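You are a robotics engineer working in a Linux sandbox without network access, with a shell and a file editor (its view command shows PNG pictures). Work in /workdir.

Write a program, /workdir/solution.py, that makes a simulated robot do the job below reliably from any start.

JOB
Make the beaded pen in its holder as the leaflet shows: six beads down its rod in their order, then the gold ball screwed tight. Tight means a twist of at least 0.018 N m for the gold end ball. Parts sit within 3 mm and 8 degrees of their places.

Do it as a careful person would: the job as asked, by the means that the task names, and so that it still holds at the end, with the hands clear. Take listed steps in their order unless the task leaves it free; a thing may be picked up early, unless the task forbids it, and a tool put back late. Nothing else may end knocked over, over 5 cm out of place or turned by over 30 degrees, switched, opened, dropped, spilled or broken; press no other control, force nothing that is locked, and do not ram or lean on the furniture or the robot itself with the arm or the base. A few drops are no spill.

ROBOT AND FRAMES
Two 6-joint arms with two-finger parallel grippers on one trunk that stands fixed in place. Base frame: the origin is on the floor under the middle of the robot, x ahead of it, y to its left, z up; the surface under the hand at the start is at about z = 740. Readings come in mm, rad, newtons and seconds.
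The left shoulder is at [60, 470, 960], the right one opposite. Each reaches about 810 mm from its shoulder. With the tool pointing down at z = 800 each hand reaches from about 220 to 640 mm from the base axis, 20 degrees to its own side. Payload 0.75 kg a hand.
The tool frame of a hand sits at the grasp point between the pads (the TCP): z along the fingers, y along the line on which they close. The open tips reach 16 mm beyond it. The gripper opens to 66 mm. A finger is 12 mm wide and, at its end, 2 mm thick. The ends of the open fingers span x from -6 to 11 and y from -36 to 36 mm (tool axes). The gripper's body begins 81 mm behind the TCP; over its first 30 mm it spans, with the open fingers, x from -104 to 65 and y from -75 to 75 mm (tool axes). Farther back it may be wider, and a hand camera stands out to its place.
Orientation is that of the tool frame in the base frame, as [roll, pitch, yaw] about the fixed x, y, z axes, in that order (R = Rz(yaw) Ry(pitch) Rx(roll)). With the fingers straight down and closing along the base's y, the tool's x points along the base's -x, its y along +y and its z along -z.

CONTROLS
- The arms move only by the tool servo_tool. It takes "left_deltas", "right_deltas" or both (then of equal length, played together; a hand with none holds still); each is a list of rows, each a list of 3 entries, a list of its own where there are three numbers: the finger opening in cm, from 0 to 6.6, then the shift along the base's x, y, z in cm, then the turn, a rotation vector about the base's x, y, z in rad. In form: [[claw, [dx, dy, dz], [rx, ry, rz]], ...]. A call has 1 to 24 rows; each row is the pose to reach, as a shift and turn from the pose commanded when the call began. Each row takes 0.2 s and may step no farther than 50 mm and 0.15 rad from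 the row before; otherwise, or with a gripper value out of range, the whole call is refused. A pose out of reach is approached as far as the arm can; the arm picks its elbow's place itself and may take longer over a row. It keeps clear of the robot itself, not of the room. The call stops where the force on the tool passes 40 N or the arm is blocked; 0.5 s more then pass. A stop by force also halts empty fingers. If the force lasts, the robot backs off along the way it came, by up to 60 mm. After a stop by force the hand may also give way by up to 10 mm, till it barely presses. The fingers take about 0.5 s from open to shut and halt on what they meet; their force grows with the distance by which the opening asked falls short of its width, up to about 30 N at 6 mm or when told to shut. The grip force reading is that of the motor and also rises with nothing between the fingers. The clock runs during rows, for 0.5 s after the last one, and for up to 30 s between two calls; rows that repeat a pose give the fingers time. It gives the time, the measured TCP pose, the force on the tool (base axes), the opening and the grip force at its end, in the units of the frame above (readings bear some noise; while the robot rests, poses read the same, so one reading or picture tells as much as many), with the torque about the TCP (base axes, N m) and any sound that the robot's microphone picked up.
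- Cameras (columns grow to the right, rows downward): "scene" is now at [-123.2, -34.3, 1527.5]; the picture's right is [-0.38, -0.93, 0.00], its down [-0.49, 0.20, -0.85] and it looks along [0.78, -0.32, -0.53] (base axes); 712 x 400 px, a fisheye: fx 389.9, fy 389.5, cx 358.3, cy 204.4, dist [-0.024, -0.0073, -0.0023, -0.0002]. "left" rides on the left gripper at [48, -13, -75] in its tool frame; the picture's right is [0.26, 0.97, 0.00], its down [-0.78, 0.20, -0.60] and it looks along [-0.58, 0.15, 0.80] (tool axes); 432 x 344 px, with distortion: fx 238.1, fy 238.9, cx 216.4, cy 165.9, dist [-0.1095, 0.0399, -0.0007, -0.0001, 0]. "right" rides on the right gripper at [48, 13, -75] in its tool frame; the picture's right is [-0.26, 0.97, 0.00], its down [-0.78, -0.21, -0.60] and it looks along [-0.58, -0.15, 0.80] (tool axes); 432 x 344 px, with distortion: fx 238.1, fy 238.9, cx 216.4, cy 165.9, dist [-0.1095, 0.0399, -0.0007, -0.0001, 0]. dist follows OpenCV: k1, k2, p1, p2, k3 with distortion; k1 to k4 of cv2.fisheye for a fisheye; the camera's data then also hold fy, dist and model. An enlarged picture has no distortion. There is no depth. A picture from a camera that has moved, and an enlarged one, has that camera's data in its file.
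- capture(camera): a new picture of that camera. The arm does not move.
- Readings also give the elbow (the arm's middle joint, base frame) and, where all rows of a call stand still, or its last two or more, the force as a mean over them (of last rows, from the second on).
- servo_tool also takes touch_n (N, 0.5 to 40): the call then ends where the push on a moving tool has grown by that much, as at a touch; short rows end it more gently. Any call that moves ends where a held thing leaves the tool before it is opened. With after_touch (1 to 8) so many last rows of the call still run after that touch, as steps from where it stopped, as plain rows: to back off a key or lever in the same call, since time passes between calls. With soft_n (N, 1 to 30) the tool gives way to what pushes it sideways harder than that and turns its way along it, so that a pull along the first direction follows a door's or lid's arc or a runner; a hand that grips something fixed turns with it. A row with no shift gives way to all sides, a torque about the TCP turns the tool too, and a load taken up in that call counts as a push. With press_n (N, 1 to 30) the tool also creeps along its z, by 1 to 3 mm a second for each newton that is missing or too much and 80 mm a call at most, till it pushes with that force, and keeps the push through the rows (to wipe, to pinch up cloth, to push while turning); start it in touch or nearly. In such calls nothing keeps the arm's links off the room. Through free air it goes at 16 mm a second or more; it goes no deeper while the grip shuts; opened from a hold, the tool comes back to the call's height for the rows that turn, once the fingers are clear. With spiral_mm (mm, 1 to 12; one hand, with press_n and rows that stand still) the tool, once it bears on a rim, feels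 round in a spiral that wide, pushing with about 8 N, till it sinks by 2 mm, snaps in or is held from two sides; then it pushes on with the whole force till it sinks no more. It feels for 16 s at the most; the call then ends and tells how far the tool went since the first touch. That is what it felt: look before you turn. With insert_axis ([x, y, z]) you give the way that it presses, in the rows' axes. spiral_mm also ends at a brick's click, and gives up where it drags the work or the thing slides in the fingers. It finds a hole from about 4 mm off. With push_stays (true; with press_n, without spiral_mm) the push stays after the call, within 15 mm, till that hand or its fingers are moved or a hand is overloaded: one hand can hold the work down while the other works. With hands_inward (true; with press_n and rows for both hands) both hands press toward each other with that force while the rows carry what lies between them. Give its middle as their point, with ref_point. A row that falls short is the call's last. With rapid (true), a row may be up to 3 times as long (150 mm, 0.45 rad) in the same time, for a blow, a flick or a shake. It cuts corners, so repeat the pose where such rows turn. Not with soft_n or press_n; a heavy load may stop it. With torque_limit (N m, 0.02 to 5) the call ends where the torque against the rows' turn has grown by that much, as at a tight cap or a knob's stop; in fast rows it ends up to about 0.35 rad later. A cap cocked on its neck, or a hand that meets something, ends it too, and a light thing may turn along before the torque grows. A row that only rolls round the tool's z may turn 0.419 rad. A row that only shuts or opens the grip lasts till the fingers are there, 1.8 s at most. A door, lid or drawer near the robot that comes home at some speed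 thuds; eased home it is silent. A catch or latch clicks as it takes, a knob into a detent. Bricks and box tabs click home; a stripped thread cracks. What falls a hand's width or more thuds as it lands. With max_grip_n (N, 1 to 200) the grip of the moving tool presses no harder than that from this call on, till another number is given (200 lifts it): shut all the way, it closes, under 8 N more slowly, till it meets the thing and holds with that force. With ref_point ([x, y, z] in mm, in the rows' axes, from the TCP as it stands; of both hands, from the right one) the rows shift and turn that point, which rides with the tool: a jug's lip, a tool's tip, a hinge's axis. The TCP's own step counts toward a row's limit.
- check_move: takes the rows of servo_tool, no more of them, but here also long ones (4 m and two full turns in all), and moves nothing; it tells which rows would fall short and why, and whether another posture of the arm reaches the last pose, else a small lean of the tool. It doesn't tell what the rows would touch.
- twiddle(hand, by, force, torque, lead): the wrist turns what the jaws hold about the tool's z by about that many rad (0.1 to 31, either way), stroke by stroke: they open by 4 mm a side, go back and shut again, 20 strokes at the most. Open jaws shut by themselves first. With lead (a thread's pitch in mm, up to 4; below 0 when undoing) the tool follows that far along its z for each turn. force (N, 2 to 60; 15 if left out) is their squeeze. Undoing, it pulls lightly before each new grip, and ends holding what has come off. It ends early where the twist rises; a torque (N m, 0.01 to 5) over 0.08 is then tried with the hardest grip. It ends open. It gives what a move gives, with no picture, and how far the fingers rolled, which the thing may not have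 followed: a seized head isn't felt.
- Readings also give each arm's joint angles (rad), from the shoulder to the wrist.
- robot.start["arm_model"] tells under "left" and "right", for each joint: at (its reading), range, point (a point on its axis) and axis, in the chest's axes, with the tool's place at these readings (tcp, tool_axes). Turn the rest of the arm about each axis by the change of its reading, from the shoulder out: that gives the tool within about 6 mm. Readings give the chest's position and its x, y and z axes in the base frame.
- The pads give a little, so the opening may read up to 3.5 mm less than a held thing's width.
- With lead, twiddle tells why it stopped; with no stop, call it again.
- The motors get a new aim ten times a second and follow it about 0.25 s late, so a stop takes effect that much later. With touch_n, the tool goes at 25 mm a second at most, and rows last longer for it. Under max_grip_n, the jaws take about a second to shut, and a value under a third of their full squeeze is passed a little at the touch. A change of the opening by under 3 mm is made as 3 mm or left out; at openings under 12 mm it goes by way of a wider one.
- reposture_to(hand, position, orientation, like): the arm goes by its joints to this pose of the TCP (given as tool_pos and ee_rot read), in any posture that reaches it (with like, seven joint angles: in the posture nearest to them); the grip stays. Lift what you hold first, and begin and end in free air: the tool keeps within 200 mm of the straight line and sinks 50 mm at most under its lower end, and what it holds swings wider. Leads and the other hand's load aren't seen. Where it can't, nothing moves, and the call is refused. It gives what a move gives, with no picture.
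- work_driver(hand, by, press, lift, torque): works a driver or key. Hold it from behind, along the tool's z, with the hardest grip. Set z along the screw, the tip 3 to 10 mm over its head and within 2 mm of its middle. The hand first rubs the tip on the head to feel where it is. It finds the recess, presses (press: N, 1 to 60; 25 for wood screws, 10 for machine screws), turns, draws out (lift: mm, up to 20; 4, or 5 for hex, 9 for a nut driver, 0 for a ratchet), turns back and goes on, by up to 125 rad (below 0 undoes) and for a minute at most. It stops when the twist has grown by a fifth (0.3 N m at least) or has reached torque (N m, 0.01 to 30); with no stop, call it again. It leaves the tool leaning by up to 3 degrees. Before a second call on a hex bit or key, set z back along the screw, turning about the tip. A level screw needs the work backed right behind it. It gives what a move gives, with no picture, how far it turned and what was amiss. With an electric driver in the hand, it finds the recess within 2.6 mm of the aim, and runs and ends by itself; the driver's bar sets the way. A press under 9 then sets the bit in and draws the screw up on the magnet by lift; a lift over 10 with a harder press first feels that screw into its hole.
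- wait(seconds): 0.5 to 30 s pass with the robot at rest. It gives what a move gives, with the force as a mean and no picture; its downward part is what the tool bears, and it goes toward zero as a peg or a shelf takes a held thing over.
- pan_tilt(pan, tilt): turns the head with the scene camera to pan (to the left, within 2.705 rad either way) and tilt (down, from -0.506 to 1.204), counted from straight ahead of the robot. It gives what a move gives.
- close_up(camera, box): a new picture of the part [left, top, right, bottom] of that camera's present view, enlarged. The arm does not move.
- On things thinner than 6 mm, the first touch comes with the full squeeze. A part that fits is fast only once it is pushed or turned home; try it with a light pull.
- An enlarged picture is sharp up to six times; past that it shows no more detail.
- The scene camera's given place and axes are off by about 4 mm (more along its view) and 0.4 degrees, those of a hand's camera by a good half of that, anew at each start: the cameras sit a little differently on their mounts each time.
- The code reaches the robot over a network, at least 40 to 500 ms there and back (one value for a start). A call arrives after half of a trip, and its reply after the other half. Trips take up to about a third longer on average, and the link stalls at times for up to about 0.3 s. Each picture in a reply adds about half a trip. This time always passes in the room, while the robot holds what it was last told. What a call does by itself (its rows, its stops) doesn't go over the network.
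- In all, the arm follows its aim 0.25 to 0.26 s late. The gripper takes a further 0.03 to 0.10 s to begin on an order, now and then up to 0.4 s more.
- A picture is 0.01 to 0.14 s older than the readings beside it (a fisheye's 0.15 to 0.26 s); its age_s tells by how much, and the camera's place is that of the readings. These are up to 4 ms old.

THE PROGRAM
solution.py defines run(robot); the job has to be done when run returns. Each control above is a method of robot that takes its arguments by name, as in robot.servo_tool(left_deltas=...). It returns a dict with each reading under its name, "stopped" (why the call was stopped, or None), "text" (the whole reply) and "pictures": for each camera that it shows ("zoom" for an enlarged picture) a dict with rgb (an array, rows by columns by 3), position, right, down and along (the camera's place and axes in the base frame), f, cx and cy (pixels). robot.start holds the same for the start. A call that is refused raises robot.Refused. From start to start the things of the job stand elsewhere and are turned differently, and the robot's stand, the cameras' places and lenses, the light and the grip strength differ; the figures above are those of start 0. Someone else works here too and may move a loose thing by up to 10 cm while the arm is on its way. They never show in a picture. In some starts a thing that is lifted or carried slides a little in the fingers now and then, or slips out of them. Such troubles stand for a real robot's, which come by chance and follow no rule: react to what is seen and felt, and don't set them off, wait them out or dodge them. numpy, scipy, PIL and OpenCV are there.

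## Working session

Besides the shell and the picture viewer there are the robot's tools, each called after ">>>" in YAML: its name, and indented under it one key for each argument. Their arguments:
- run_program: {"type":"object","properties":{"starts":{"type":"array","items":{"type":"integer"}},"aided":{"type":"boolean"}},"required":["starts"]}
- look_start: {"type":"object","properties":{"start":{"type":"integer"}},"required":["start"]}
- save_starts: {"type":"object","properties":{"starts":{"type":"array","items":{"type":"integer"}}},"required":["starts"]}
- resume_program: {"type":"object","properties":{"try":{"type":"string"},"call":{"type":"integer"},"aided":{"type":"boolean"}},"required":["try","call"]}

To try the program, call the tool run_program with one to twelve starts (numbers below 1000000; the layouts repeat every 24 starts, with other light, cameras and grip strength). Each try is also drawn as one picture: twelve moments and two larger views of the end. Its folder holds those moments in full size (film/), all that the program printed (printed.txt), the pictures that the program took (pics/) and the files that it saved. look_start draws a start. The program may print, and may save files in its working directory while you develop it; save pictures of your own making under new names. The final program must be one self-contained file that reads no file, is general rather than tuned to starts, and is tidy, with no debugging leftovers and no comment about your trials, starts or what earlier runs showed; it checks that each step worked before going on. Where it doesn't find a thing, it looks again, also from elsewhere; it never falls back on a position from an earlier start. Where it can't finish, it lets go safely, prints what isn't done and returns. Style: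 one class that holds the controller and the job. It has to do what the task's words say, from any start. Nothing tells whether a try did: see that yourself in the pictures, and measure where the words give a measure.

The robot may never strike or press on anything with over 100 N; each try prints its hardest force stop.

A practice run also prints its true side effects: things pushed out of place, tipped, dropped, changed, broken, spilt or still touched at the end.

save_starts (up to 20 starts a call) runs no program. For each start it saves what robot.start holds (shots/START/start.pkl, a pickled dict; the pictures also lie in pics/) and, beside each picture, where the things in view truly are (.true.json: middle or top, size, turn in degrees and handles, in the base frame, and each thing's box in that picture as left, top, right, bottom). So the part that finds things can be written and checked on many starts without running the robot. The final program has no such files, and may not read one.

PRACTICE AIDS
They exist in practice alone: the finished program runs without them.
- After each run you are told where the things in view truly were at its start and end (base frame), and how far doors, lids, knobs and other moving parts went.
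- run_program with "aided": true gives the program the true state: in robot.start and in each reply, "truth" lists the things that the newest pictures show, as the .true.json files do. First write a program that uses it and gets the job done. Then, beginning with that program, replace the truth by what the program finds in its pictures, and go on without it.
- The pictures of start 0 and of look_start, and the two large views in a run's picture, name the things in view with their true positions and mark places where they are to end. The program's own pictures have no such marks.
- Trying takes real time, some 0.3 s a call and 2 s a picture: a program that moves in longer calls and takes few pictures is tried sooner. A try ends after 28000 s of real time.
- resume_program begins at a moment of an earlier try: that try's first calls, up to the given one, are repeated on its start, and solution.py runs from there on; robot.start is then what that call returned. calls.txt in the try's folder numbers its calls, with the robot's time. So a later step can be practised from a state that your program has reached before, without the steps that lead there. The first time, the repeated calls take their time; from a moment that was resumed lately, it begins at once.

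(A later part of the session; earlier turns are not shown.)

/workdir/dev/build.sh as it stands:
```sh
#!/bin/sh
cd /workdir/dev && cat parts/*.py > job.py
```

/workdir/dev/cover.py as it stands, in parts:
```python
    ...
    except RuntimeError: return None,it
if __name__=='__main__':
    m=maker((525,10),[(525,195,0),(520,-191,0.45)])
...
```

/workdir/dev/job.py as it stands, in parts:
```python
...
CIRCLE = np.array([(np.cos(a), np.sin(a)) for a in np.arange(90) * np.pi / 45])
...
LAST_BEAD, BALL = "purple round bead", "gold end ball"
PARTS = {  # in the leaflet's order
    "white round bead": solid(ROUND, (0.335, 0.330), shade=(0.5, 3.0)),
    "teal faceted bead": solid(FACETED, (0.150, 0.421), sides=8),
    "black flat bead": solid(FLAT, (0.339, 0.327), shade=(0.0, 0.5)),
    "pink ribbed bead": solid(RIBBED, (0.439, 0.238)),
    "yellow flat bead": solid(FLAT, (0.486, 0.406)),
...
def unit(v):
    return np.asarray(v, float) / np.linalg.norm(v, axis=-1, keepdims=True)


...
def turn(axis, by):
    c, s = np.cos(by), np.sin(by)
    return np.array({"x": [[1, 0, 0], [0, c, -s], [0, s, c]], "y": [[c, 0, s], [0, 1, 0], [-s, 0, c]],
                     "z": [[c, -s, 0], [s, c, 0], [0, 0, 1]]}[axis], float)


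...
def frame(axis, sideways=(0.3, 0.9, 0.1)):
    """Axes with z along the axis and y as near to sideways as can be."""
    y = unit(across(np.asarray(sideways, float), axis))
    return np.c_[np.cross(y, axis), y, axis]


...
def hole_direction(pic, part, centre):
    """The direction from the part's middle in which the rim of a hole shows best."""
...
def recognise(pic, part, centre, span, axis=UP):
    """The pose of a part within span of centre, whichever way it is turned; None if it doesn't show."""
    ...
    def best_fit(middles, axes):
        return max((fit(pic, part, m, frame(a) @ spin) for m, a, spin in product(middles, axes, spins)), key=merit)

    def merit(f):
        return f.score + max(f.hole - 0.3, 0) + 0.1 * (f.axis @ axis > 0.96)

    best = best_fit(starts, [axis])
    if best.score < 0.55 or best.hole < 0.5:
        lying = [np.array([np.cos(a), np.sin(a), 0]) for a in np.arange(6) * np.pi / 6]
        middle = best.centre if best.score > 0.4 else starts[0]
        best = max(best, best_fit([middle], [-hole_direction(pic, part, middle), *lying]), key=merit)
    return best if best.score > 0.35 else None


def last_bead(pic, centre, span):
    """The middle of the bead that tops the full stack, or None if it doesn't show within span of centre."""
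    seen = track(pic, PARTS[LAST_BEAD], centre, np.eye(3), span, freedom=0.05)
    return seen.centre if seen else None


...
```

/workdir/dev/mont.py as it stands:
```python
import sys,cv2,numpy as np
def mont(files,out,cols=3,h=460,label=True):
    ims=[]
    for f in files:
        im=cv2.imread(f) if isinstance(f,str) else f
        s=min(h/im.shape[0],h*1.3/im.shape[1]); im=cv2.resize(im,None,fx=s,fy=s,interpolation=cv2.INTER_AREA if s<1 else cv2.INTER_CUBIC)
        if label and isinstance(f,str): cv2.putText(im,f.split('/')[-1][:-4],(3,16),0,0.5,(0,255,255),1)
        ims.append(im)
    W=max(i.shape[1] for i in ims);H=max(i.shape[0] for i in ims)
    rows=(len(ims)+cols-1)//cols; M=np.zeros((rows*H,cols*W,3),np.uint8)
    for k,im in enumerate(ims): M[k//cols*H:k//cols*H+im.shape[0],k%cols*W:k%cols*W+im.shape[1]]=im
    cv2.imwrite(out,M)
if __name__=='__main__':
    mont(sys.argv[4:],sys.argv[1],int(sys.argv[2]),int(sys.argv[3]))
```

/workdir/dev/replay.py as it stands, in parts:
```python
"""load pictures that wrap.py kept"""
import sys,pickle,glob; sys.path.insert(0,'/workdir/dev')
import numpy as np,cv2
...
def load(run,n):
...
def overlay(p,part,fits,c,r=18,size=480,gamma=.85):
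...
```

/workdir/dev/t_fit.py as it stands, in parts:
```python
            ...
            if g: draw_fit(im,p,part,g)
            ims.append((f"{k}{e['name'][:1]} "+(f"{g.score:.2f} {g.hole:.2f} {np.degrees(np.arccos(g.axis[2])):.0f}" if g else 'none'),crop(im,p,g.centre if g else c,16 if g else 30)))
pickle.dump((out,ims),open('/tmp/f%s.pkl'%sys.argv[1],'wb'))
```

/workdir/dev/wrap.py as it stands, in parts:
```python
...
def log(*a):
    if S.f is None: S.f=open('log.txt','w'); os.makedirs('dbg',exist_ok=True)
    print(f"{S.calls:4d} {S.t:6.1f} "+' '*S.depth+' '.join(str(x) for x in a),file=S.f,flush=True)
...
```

View /tmp/m.jpg

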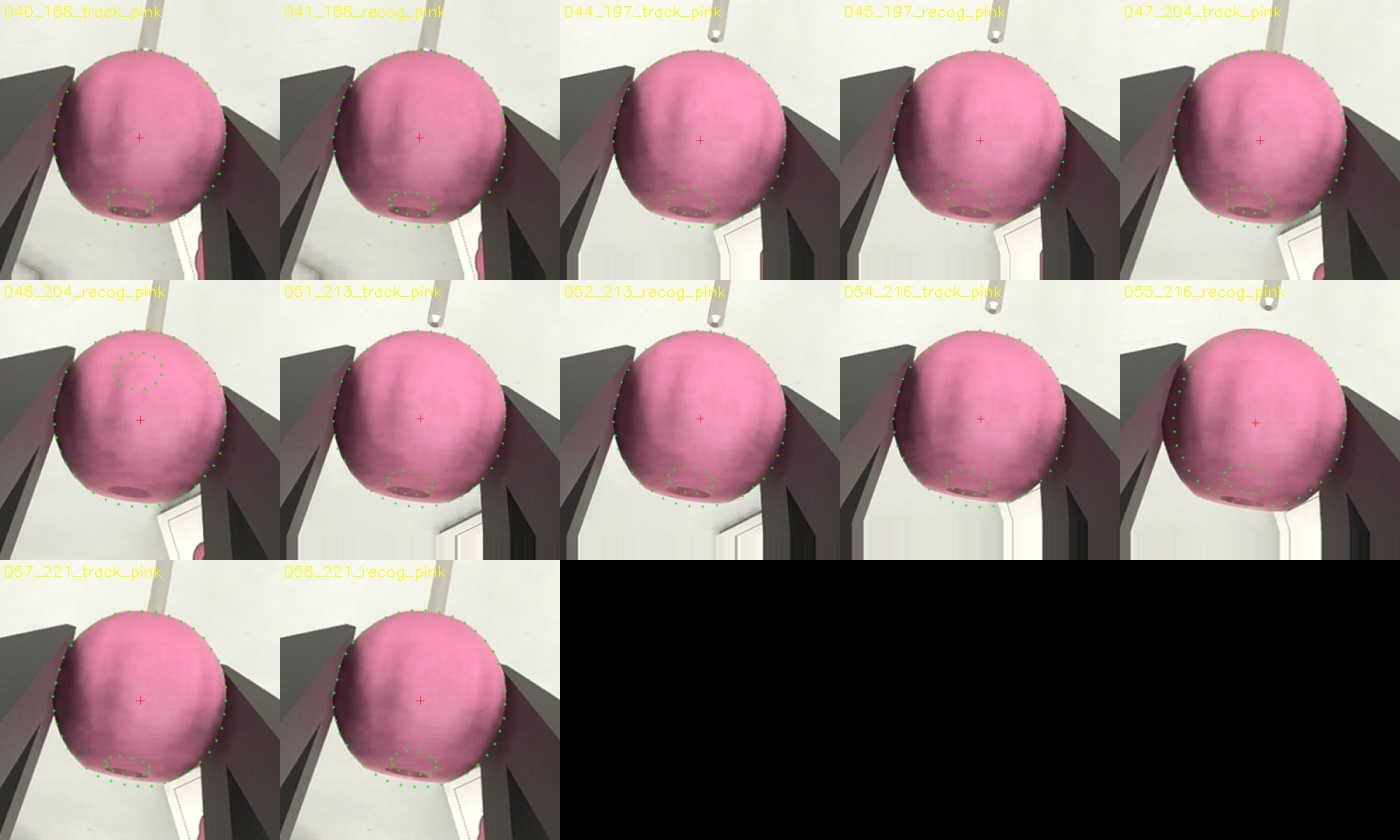

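```bash
cd /workdir; python3 - <<'E'
s=open('dev/parts/2_vision.py').read()
a=s.index('    def merit(f):'); b=s.index('def last_bead')
s=s[:a]+'''    def merit(f):
        in_view = np.interp(abs(f.axis @ unit(pic["position"] - f.centre)), (0.3, 0.5), (0, 1))
        hole = max(f.hole - 0.3, in_view * (f.hole - 0.3) * (part is not PARTS[BALL]))
        return f.score + hole + 0.1 * (f.axis @ axis > 0.96)

    best = best_fit(starts, [axis])
    if best.score < 0.55 or best.hole < 0.5:
        lying, tilted = np.c_[CIRCLE[:45:8], np.zeros(6)], unit(np.c_[CIRCLE[::15], np.full(6, 3)]) @ frame(axis).T
        middle = best.centre if best.score > 0.4 else starts[0]
        best = max(best, best_fit([middle], [-hole_direction(pic, part, middle), *lying, *tilted]), key=merit)
    return best if best.score > 0.35 else None


'''+s[b:]
open('dev/parts/2_vision.py','w').write(s)
E
cp dev/job.py /tmp/job_old.py; sh dev/build.sh; cat > dev/rebench.py <<'E'
"""re-run recognise on saved pictures with the old (/tmp/job_old.py) and the present program"""
import sys,re,glob,pickle; sys.path[:0]=['/workdir/dev','/tmp']
from replay import *
import job_old
from multiprocessing import Pool
cv2.setNumThreads(1)
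def one(j):
    f=j.rsplit('/',1)[0]+'/'+j.rsplit('/',1)[1].split('_')[0]+'.pkl'
    kind,pic,(name,centre,a,k)=load(None,f)
    return j,f,name,job_old.recognise(pic,job_old.PARTS[name],centre,*a,**k),recognise(pic,PARTS[name],centre,*a,**k)
if __name__=='__main__':
    js=[j for r in sys.argv[1:] for j in sorted(glob.glob(f'/workdir/runs/{r}*/dbg/*recog*.jpg'))]
    with Pool(2) as p: R=p.map(one,js,4)
    print(len(R)); ims=[]
    for j,f,name,a,b in R:
        if not a and not b: continue
        d=np.degrees(np.arccos(min(abs(a.axis@b.axis),1) if name!=BALL else min(a.axis@b.axis,1))) if a and b else 99
        if d>9:
            print(len(ims),j[14:-4].replace('/dbg/',' '),f'{d:.0f}',*[f'{g.score:.2f}/{g.hole:.2f}' if g else None for g in (a,b)])
            im=overlay(load(None,f)[1],PARTS[name],[b,a],(b or a).centre,16,200); cv2.putText(im,str(len(ims)),(2,14),0,.5,(0,255,255)); ims.append(im)
    while len(ims)%8: ims.append(ims[0]*0)
    cv2.imwrite('/tmp/m.jpg',np.vstack([np.hstack(ims[i:i+8]) for i in range(0,len(ims),8)]))
E
time python3 dev/rebench.py 029 031 032
```

```text
422
0 029_start0 009_60_recog_whit 10 0.74/0.11 0.56/0.21
1 029_start0 013_68_recog_whit 58 0.70/0.42 0.44/0.32
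2 029_start0 017_77_recog_whit 65 0.56/0.11 0.35/0.00
3 029_start3 025_155_recog_teal 99 0.54/0.18 None
4 029_start9 020_108_recog_whit 13 0.52/0.37 0.69/0.00
5 031_start36 018_101_recog_whit 99 0.36/0.64 None
6 031_start38 033_160_recog_blac 11 0.57/0.00 0.63/0.00
7 031_start38 039_191_recog_blac 10 0.97/0.48 0.48/0.13
8 031_start40 006_41_recog_whit 99 0.42/0.33 None
9 031_start40 008_49_recog_whit 99 0.38/0.47 None
10 031_start40 071_319_recog_purp 45 0.97/0.59 0.87/0.00
11 032_start11 041_188_recog_pink 17 0.84/0.39 0.77/0.87
12 032_start11 045_197_recog_pink 27 0.78/0.18 0.80/0.84
13 032_start11 048_204_recog_pink 81 0.51/0.00 0.76/0.80
14 032_start11 052_213_recog_pink 24 0.76/0.23 0.78/0.81
15 032_start11 055_216_recog_pink 20 0.75/0.00 0.39/0.00
16 032_start11 058_221_recog_pink 18 0.70/0.23 0.68/0.50
17 032_start26 053_239_recog_yell 78 0.44/0.29 0.36/0.39
18 032_start26 054_242_recog_yell 16 0.61/0.52 0.86/0.00
19 032_start26 107_472_recog_gold 14 0.58/0.00 0.53/0.00
20 032_start26 109_478_recog_gold 25 0.57/0.00 0.57/0.03
21 032_start26 112_495_recog_gold 23 0.68/0.00 0.56/0.00
22 032_start26 119_515_recog_gold 96 0.65/0.00 0.49/0.46
23 032_start26 120_561_recog_gold 88 0.55/0.48 0.44/0.00
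24 032_start26 121_565_recog_gold 99 0.41/0.00 None
25 032_start26 122_566_recog_gold 99 0.39/0.00 None
26 032_start40 004_39_recog_whit 99 0.45/0.41 None
27 032_start40 078_404_recog_gold 23 0.75/0.00 0.63/0.00
28 032_start40 082_436_recog_gold 156 0.45/0.52 0.49/0.00
29 032_start40 091_497_recog_gold 14 0.64/0.00 0.46/0.00
30 032_start60 014_69_recog_whit 88 0.71/0.22 0.41/0.00
31 032_start60 018_80_recog_whit 17 0.68/0.51 0.50/0.36
32 032_start60 021_82_recog_whit 23 0.62/0.57 0.63/0.00
33 032_start60 024_84_recog_whit 26 0.67/0.52 0.69/0.00
34 032_start60 027_90_recog_whit 13 0.70/0.00 0.45/0.46
35 032_start60 031_98_recog_whit 26 0.81/0.00 0.46/0.47
36 032_start60 034_102_recog_whit 15 0.74/0.00 0.63/0.00
37 032_start61 038_184_recog_pink 82 0.67/0.33 0.67/0.17
38 032_start61 044_221_recog_pink 88 0.73/0.09 0.67/0.00
39 032_start61 048_230_recog_pink 81 0.76/0.14 0.69/0.00
40 032_start61 052_239_recog_pink 89 0.77/0.11 0.63/0.00
41 032_start61 055_241_recog_pink 87 0.78/0.16 0.66/0.00
42 032_start61 058_243_recog_pink 88 0.79/0.45 0.64/0.00
43 032_start61 061_247_recog_pink 26 0.76/0.13 0.57/0.00
44 032_start61 065_255_recog_pink 88 0.78/0.18 0.66/0.00
45 032_start61 068_259_recog_pink 88 0.78/0.27 0.65/0.00
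46 032_start61 072_268_recog_pink 89 0.76/0.18 0.68/0.00
47 032_start61 075_276_recog_pink 12 0.80/0.16 0.70/0.15
48 032_start61 079_284_recog_pink 83 0.83/0.13 0.61/0.14
49 032_start61 082_286_recog_pink 77 0.78/0.17 0.73/0.17
50 032_start61 089_302_recog_pink 88 0.78/0.16 0.66/0.27
51 032_start61 092_306_recog_pink 83 0.76/0.20 0.64/0.33
52 032_start61 096_314_recog_pink 87 0.77/0.13 0.64/0.32
53 032_start61 099_323_recog_pink 72 0.86/0.10 0.66/0.33
54 032_start63 005_41_recog_whit 99 0.49/0.66 None
55 032_start63 008_51_recog_whit 99 0.48/0.62 None
56 032_start67 049_233_recog_yell 99 0.51/0.41 None
57 032_start67 050_234_recog_yell 11 0.44/0.46 0.46/0.30
real	3m16.752s
user	6m24.533s
sys	0m2.646s
```

View /tmp/m.jpg

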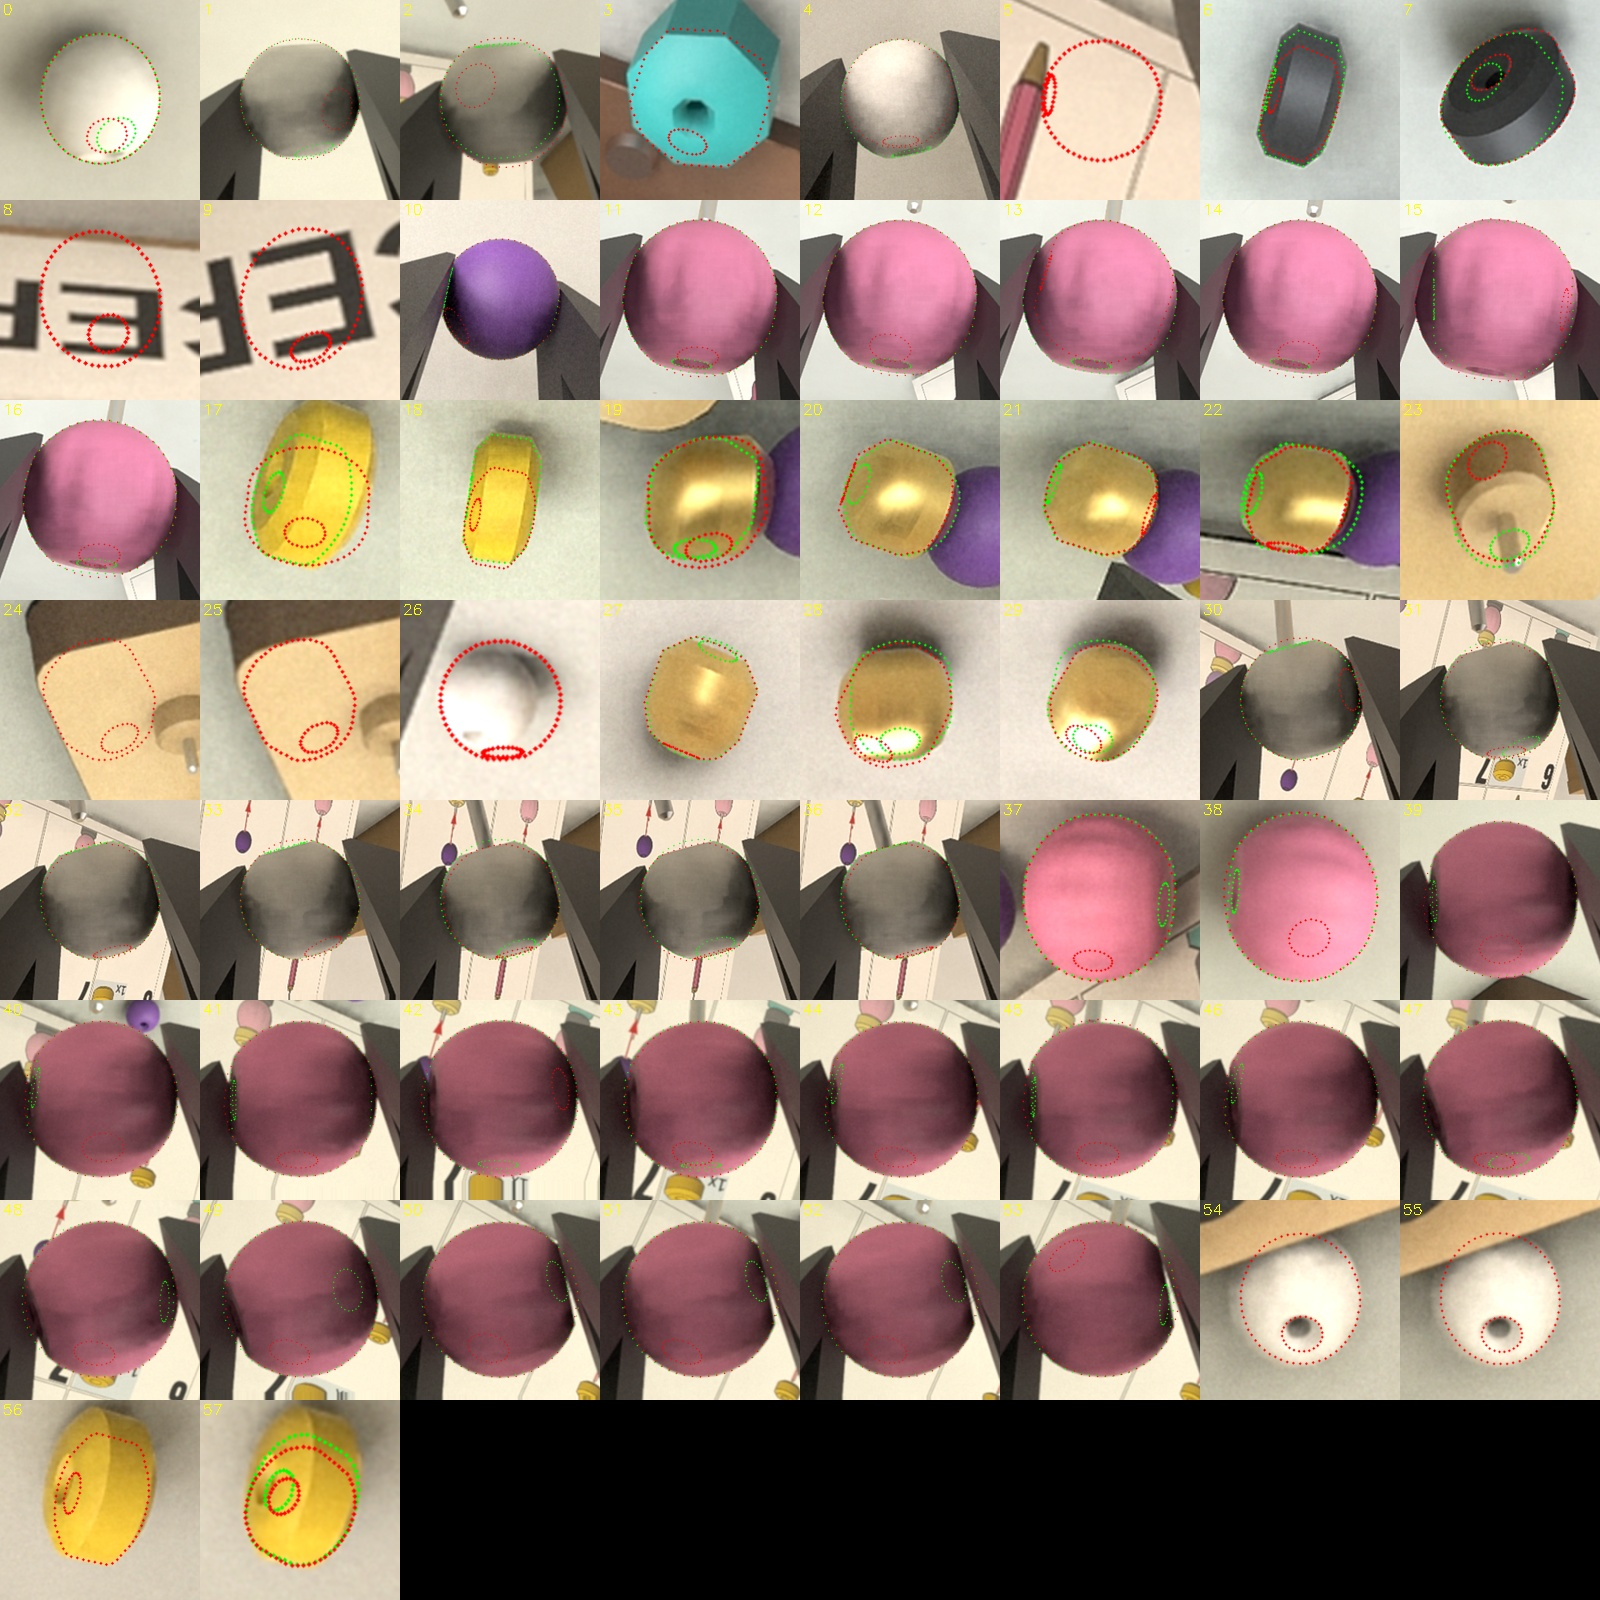

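```bash
cd /workdir; cat dev/build.sh; cat dev/parts/1_head.py /tmp/2_vision_032.py /tmp/3_job_032.py > /tmp/job_prev.py; sed -i 's/job_old/job_prev/g' dev/rebench.py; time python3 dev/rebench.py 029 031 032
```

```text
#!/bin/sh
cd /workdir/dev && cat parts/*.py > job.py
422
0 029_start0 013_68_recog_whit 12 0.42/0.20 0.44/0.32
1 029_start0 017_77_recog_whit 99 None 0.35/0.00
2 029_start3 025_155_recog_teal 99 0.37/0.14 None
3 029_start9 009_59_recog_whit 87 0.72/0.06 0.71/0.39
4 029_start9 020_108_recog_whit 89 0.62/0.00 0.69/0.00
5 031_start38 039_191_recog_blac 10 0.86/0.33 0.48/0.13
6 031_start43 079_393_recog_gold 11 0.66/0.00 0.72/0.00
7 032_start11 041_188_recog_pink 16 0.69/0.14 0.77/0.87
8 032_start11 045_197_recog_pink 24 0.68/0.12 0.80/0.84
9 032_start11 048_204_recog_pink 73 0.70/0.03 0.76/0.80
10 032_start11 052_213_recog_pink 22 0.68/0.14 0.78/0.81
11 032_start11 055_216_recog_pink 77 0.39/0.12 0.39/0.00
12 032_start11 058_221_recog_pink 17 0.62/0.19 0.68/0.50
13 032_start26 053_239_recog_yell 11 0.46/0.13 0.36/0.39
14 032_start26 109_478_recog_gold 14 0.53/0.00 0.57/0.03
15 032_start26 119_515_recog_gold 102 0.53/0.00 0.49/0.46
16 032_start40 091_497_recog_gold 105 0.69/0.19 0.46/0.00
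17 032_start60 014_69_recog_whit 99 None 0.41/0.00
18 032_start60 018_80_recog_whit 14 0.55/0.00 0.50/0.36
19 032_start60 021_82_recog_whit 19 0.51/0.00 0.63/0.00
20 032_start60 027_90_recog_whit 29 0.62/0.00 0.45/0.46
21 032_start60 031_98_recog_whit 14 0.56/0.00 0.46/0.47
22 032_start61 044_221_recog_pink 88 0.63/0.03 0.67/0.00
23 032_start61 048_230_recog_pink 79 0.66/0.07 0.69/0.00
24 032_start61 052_239_recog_pink 89 0.66/0.11 0.63/0.00
25 032_start61 055_241_recog_pink 87 0.69/0.05 0.66/0.00
26 032_start61 058_243_recog_pink 13 0.67/0.10 0.64/0.00
27 032_start61 061_247_recog_pink 19 0.65/0.06 0.57/0.00
28 032_start61 065_255_recog_pink 87 0.68/0.06 0.66/0.00
29 032_start61 068_259_recog_pink 87 0.66/0.13 0.65/0.00
30 032_start61 072_268_recog_pink 90 0.65/0.08 0.68/0.00
31 032_start61 075_276_recog_pink 11 0.68/0.08 0.70/0.15
32 032_start61 079_284_recog_pink 83 0.69/0.06 0.61/0.14
33 032_start61 082_286_recog_pink 76 0.67/0.07 0.73/0.17
34 032_start61 085_293_recog_pink 54 0.75/0.07 0.69/0.23
35 032_start61 089_302_recog_pink 84 0.66/0.09 0.66/0.27
36 032_start61 092_306_recog_pink 87 0.66/0.13 0.64/0.33
37 032_start61 096_314_recog_pink 84 0.62/0.07 0.64/0.32
38 032_start61 099_323_recog_pink 83 0.66/0.09 0.66/0.33
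real	3m23.183s
user	6m38.109s
sys	0m2.454s
```

View /tmp/m.jpg

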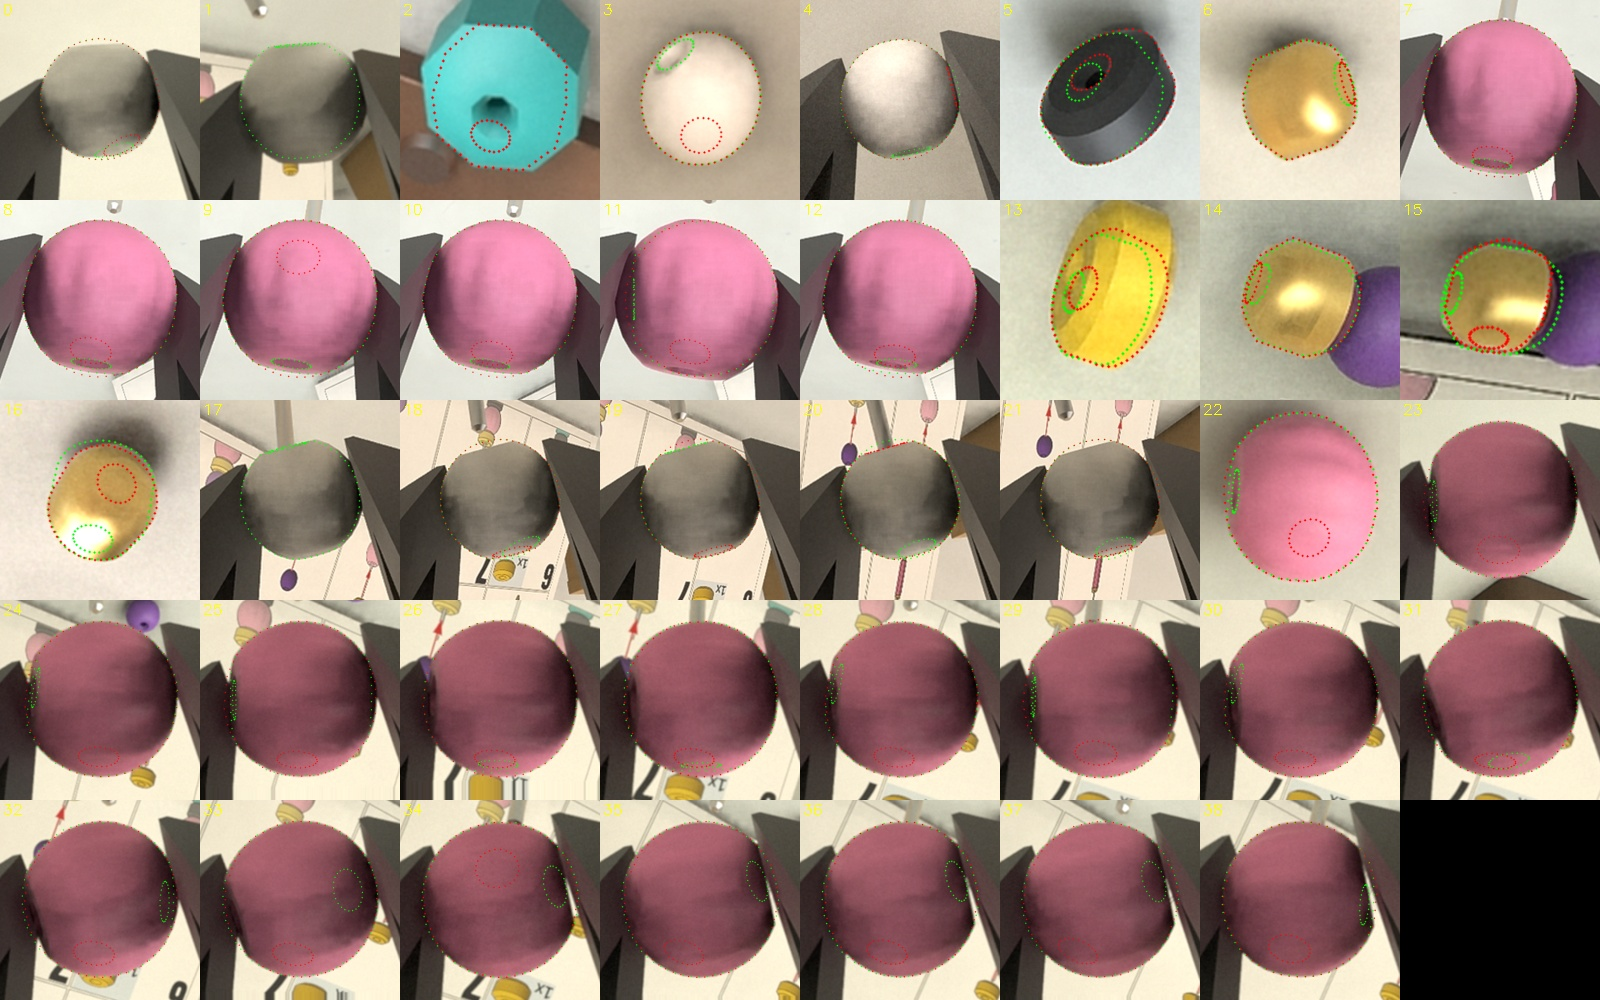

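```bash
cd /workdir; for s in 63 67 40; do echo $s; awk '$1>=36 && $1<=58' runs/032_start$s/log.txt | grep -v "= move\|RAISE" | sed -E 's/(survey).*(whit\[[^]]*\][0-9.]+).*/\1 \2/' | cut -c1-150; done;  python3 dev/mont.py /tmp/m.jpg 6 260 $(ls runs/032_start63/dbg/0{05,06,07,08,09,10}_*.jpg runs/032_start67/dbg/0{05,06,07,08,09,10}_*.jpg runs/032_start40/dbg/0{03,04,05,06,07,08}_*.jpg)
```

```text
63
  38   58.1  = survey whit[584 -148 748]0.50
  38   58.1  = is_on whit False whit@38:[577.0, -146.0, 748.0] t0 y84
  38   58.1  > pick r white round bead
  38   58.1   > search r white round bead
  38   58.1   = plan_grasp right heading=-8 radial=32 tilt=22 op=32.91454466805902 merit=11.5
  41   70.4   recog #5 whit NONE
  42   70.4   recog #6 whit d=[-6.3 -2.6 -3.4] tool=[19.1 -1.8 64.7] axis=[3.4 -1.2]+ sc=0.40 hole=0.69 0.8s
  42   70.4   > close_in r whit . [3.5 0.0 11.0] R
  44   74.5    track #7 whit NONE
  44   74.5 > clear_hand r
  46   80.0 > put_on r white round bead
  48   80.0  = survey whit[584 -148 748]0.49
  48   80.0  = is_on whit False whit@48:[577.0, -146.0, 748.0] t0 y84
  48   80.0  > pick r white round bead
  48   80.0   > search r white round bead
  48   80.0   = plan_grasp right heading=-8 radial=32 tilt=22 op=32.91454466805902 merit=8.5
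  51   92.5   recog #8 whit NONE
  52   92.5   recog #9 whit d=[-6.6 -2.6 -3.0] tool=[21.2 -3.2 64.2] axis=[3.3 -1.5]+ sc=0.46 hole=0.57 0.9s
  52   92.5   > close_in r whit . [3.5 0.0 11.0] R
  54   96.8    track #10 whit d=[0.1 0.1 1.9] tool=[9.1 -2.1 26.7] axis=[0.5 0.4]+ sc=0.41 hole=0.71 0.1s
67
  38   52.4  = survey whit[403 -34 748]0.86
  38   52.4  = is_on whit False whit@38:[408.0, -31.0, 748.0] t0 y-99
  38   52.4  > pick r white round bead
  38   52.4   > search r white round bead
  38   52.4   = plan_grasp right heading=60 radial=52 tilt=22 op=32.91454466805902 merit=24.6
  41   64.4   recog #5 whit d=[4.0 1.0 -3.4] tool=[13.9 -3.3 69.7] axis=[-0.4 2.3]+ sc=0.70 hole=0.68 0.4s
  41   64.4   > close_in r whit . [3.5 0.0 11.0] R
  43   66.8    track #6 whit NONE
  43   66.8 > clear_hand r
  45   72.3 > put_on r white round bead
  47   72.3  = survey whit[367 23 748]0.88
  47   72.3  = is_on whit False whit@47:[372.0, 27.0, 748.0] t0 y-99
  47   72.3  > pick r white round bead
  47   72.3   > search r white round bead
  47   72.3   = plan_grasp right heading=22 radial=58 tilt=32 op=32.91454466805902 merit=24.6
  50   84.6   recog #7 whit d=[9.1 3.4 1.2] tool=[5.7 -0.2 66.9] axis=[-2.1 2.3]+ sc=0.72 hole=0.79 0.4s
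  50   84.6   > close_in r whit . [3.7 0.0 11.3] R
  52   87.0    track #8 whit d=[-1.3 0.3 -1.3] tool=[15.0 2.6 25.5] axis=[-2.4 2.4]+ sc=0.71 hole=0.84 0.1s
  54   88.8    track #9 whit d=[-0.2 1.0 0.0] tool=[3.8 2.8 11.6] axis=[-2.5 2.4]+ sc=0.73 hole=0.91 0.1s
  55   91.1   = set_fingers 0 -> 16.8 F=[-1.5 -2.5 2.0] M=0.070
  58   94.5   track #10 whit d=[0.7 0.1 -0.1] tool=[4.6 -0.1 11.6] axis=[-2.4 2.9]+ sc=0.64 hole=0.81 0.1s
  58   94.5   = inspect c=[4.6 -0.1 11.6] lean=31.1 side=3.5 op=16.8 whit@58:[372.0, 24.0, 784.0] t0 y-97
  58   94.5  > thread r
40
  38   67.1   recog #3 whit NONE
  39   67.1   recog #4 whit NONE
  39   67.1 > clear_hand l
  41   75.0 > put_on l white round bead
  43   75.0  = survey whit[541 75 748]0.82
  43   75.0  = is_on whit False whit@43:[531.0, 78.0, 748.0] t0 y119
  43   75.0  > pick l white round bead
  43   75.0   > search l white round bead
  43   75.0   = plan_grasp left heading=22 radial=-39 tilt=37 op=32.91454466805902 merit=22.8
  46   87.3   recog #5 whit d=[-14.0 12.0 -7.9] tool=[23.8 16.7 59.4] axis=[3.3 2.3]+ sc=0.64 hole=0.79 0.4s
  46   87.3   > close_in l whit . [3.8 0.0 11.4] R
  48   90.1    track #6 whit d=[3.1 2.4 1.1] tool=[7.2 1.8 27.4] axis=[2.6 1.7]+ sc=0.65 hole=0.88 0.1s
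  52   95.3    track #7 whit d=[1.4 0.9 0.2] tool=[2.2 1.4 11.8] axis=[2.5 1.7]+ sc=0.58 hole=0.81 0.1s
  53   98.3   = set_fingers 0 -> 17.5 F=[0.3 -0.5 -0.3] M=0.067
  56  101.8   track #8 whit d=[0.1 0.3 1.0] tool=[1.7 0.2 12.1] axis=[2.7 1.6]+ sc=0.58 hole=0.76 0.1s
  56  101.8   = inspect c=[1.7 0.2 12.1] lean=40.2 side=-0.7 op=17.3 whit@56:[530.0, 77.0, 790.0] t0 y120
  56  101.8  > thread l
  58  108.4   > find_rod l [476.1 167.4 912.4] 12
```

View /tmp/m.jpg

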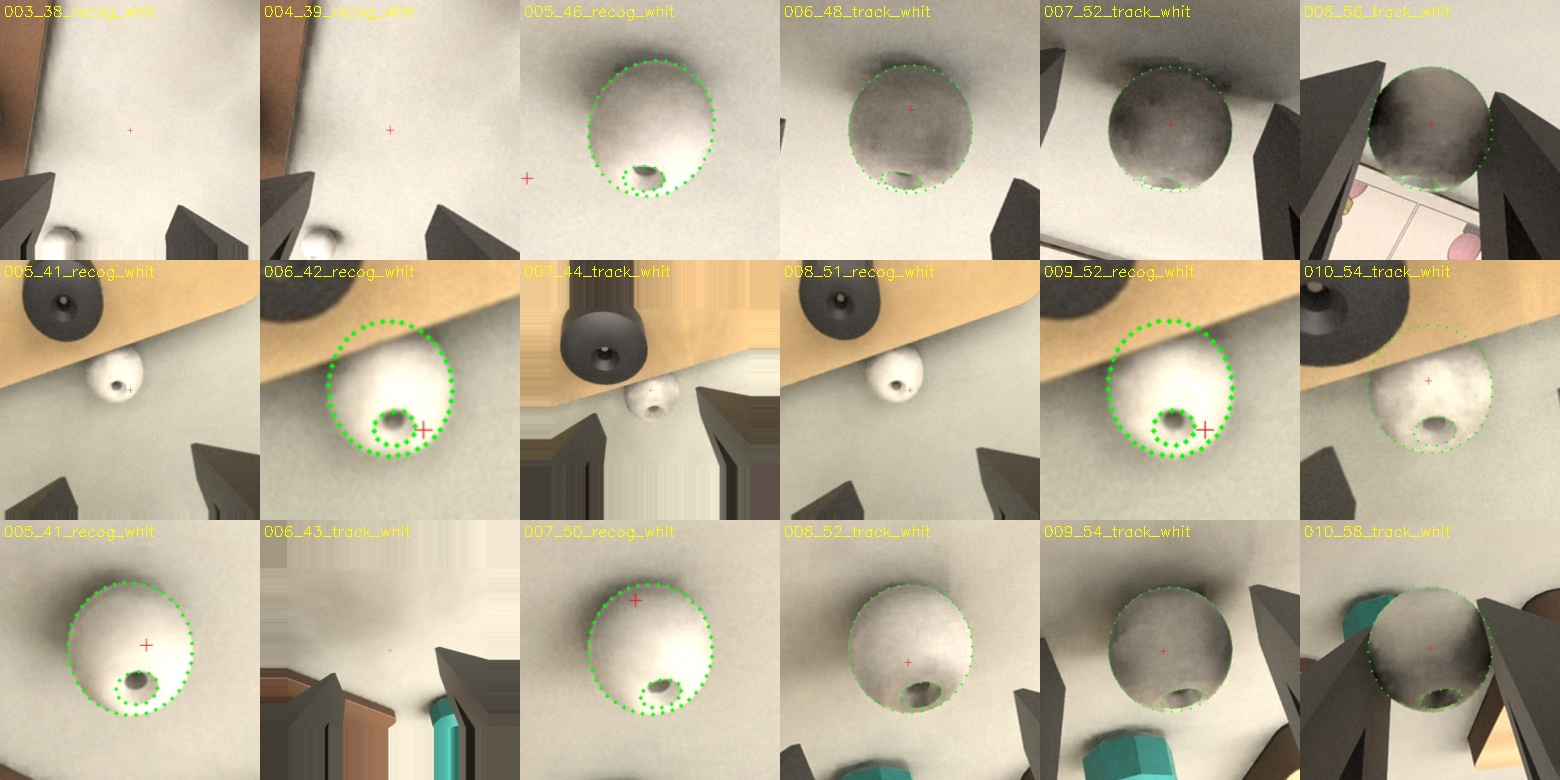

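```bash
cd /workdir; python3 - <<'E'
s=open('dev/parts/2_vision.py').read()
old=s[s.index('    best = best_fit(starts, [axis])'):s.index('def last_bead')]
new='''    best = best_fit(starts, [axis])
    if best.score < 0.55 or best.hole < 0.5:
        lying = [turn("z", a)[0] for a in np.arange(6) * np.pi / 6]
        middle = best.centre if best.score > 0.4 else starts[0]
        best = max(best, best_fit([middle], [-hole_direction(pic, part, middle), *lying, *round_about(axis)]), key=merit)
        best = max(best, best_fit([best.centre], round_about(best.axis)), key=merit)
    return best if best.score > 0.35 else None


'''
s=s.replace(old,new)
s=s.replace('''    def merit(f):
        in_view''','''    def round_about(direction):
        return unit(np.c_[CIRCLE[::15], np.full(6, 3)]) @ frame(direction).T

    def merit(f):
        in_view''')
open('dev/parts/2_vision.py','w').write(s)
E
sh dev/build.sh; cat > /tmp/none.py <<'E'
import sys,re,glob,pickle; sys.path[:0]=['/workdir/dev']
from replay import *
from multiprocessing import Pool
cv2.setNumThreads(1)
src=open('/workdir/dev/job.py').read().replace('best.score > 0.35','best.score > -1'); ns={}; exec(src,ns)
def one(f):
    kind,pic,(name,centre,a,k)=load(None,f)
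    return f,kind,name,ns['recognise' if kind=='recog' else 'track'](pic,ns['PARTS'][name],centre,*a,**k)
fs=[]
for L in glob.glob('/workdir/runs/029*/log.txt')+glob.glob('/workdir/runs/03*/log.txt'):
    for m in re.finditer(r'(recog|track) #(\d+) (\w+) NONE',open(L).read()): fs.append(L[:-7]+f'dbg/{int(m[2]):03d}.pkl')
with Pool(2) as p: R=p.map(one,fs)
ims=[]; print(len(R))
for f,kind,name,g in sorted([r for r in R if r[3]],key=lambda r:-(r[3].score+r[3].hole/2))[:32]:
    im=overlay(load(None,f)[1],PARTS[name],[g],g.centre,16,200); cv2.putText(im,f'{f[14:26]} {kind[0]} {name[:4]}',(2,14),0,.45,(255,0,0)); cv2.putText(im,f'{g.score:.2f} {g.hole:.2f}',(2,194),0,.5,(255,0,0)); ims.append(im)
while len(ims)%8: ims.append(ims[0]*0)
cv2.imwrite('/tmp/m.jpg',np.vstack([np.hstack(ims[i:i+8]) for i in range(0,len(ims),8)]))
E
python3 /tmp/none.py
```

```text
77
```

View /tmp/m.jpg

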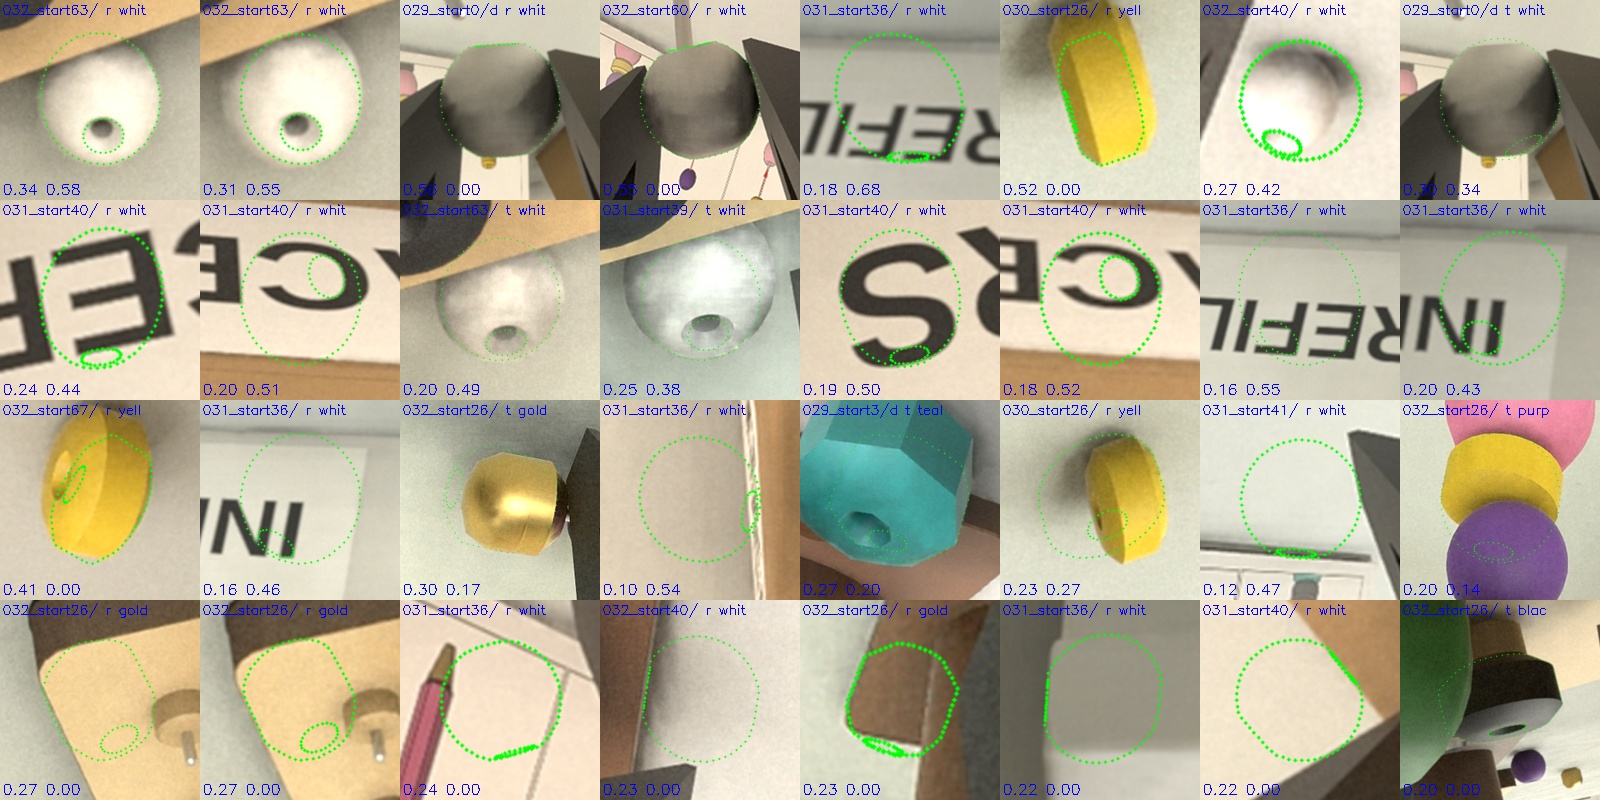

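```bash
cd /workdir; cat dev/cover.py; ls shots | tr '\n' ' '; ls runs/032_start63 runs/032_start63/pics | head -30
```

```text
import sys,pickle,time; sys.path.insert(0,'/workdir/dev')
import job; from job import *
def maker(pen,boards=()):
    m=PenMaker.__new__(PenMaker); m.arms={h:Record(hand=h,rod=None) for h in SIDE}; m.tried=[]; m.misses=[]
    m.pen=Record(middle=np.array([*pen,745.]),yaw=0); x,y=pen
    m.blocks=[block((x, y), TABLE, radius=2000), block((x, y), TABLE + 5, PLATE_SIZE, 0),block((x, y), HOLDER_TOP, radius=20), block((x, y), ROD_TOP + 14, radius=12),block((0, 0), 830, (380, 1300)),block((860, y), 1005, (300, 700))]
    m.blocks += [block((x + 80, y + side * 560), 800, (260, 330)) for side in (-1, 1)]
    for bx,by,yaw in boards:
        b=Record(middle=np.array([bx,by,752.]),yaw=yaw); m.blocks.append(block(b.middle, BOARD_TOP, BOARD_SIZE, yaw)); m.blocks+=[block(p,PEG_TOP,radius=5) for p in pegs(b)]
    return m
def plan(m,name,place,axis):
    it=Record(name=name,part=PARTS[name],place=np.array([*place,740+PARTS[name].half]),axis=unit(axis))
    try: return m.plan_grasp(it),it
    except RuntimeError: return None,it
if __name__=='__main__':
    m=maker((525,10),[(525,195,0),(520,-191,0.45)])
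    for ax in ([0,0,1],[-.79,.62,0]):
        t=time.time(); p,it=plan(m,'yellow flat bead',(608,-17),ax)
        print(p and (p.hand,round(np.degrees(bearing(-p.R[:,0]))),round(np.degrees(np.arcsin(-p.R[2,0]))),round(p.merit,1),(p.R.T@it.axis).round(2)),round(time.time()-t,1))
    rng=np.random.default_rng(0)
    for x in range(700,200,-35):
        row=[]
        for y in range(250,-251,-50):
            s=''
            for ax in ([0,0,1],[1,0,0],[.7,.7,0],[0,1,0]):
                p,it=plan(m,'yellow flat bead',(x,y),ax)
                c=p and gap(placed(body_spheres(p.hand),it.place-p.R@GRIP_POINT,p.R),m.blocks)
                s+='-' if not p else 'x' if c<0 else 'o' if c<8 else '#'
            row.append(s)
        print(x,*row,flush=True)
0 1 10 11 2 3 4 5 6 7 8 9 runs/032_start63:
calls.txt
dbg
film
film.png
log.txt
pics
printed.txt
solution.py

runs/032_start63/pics:
000_left.json
000_left.png
000_right.json
000_right.png
000_scene.json
000_scene.png
004_zoom.json
004_zoom.png
007_zoom.json
007_zoom.png
011_zoom.json
011_zoom.png
014_zoom.json
014_zoom.png
016_scene.json
016_scene.png
017_zoom.json
017_zoom.png
018_zoom.json
```

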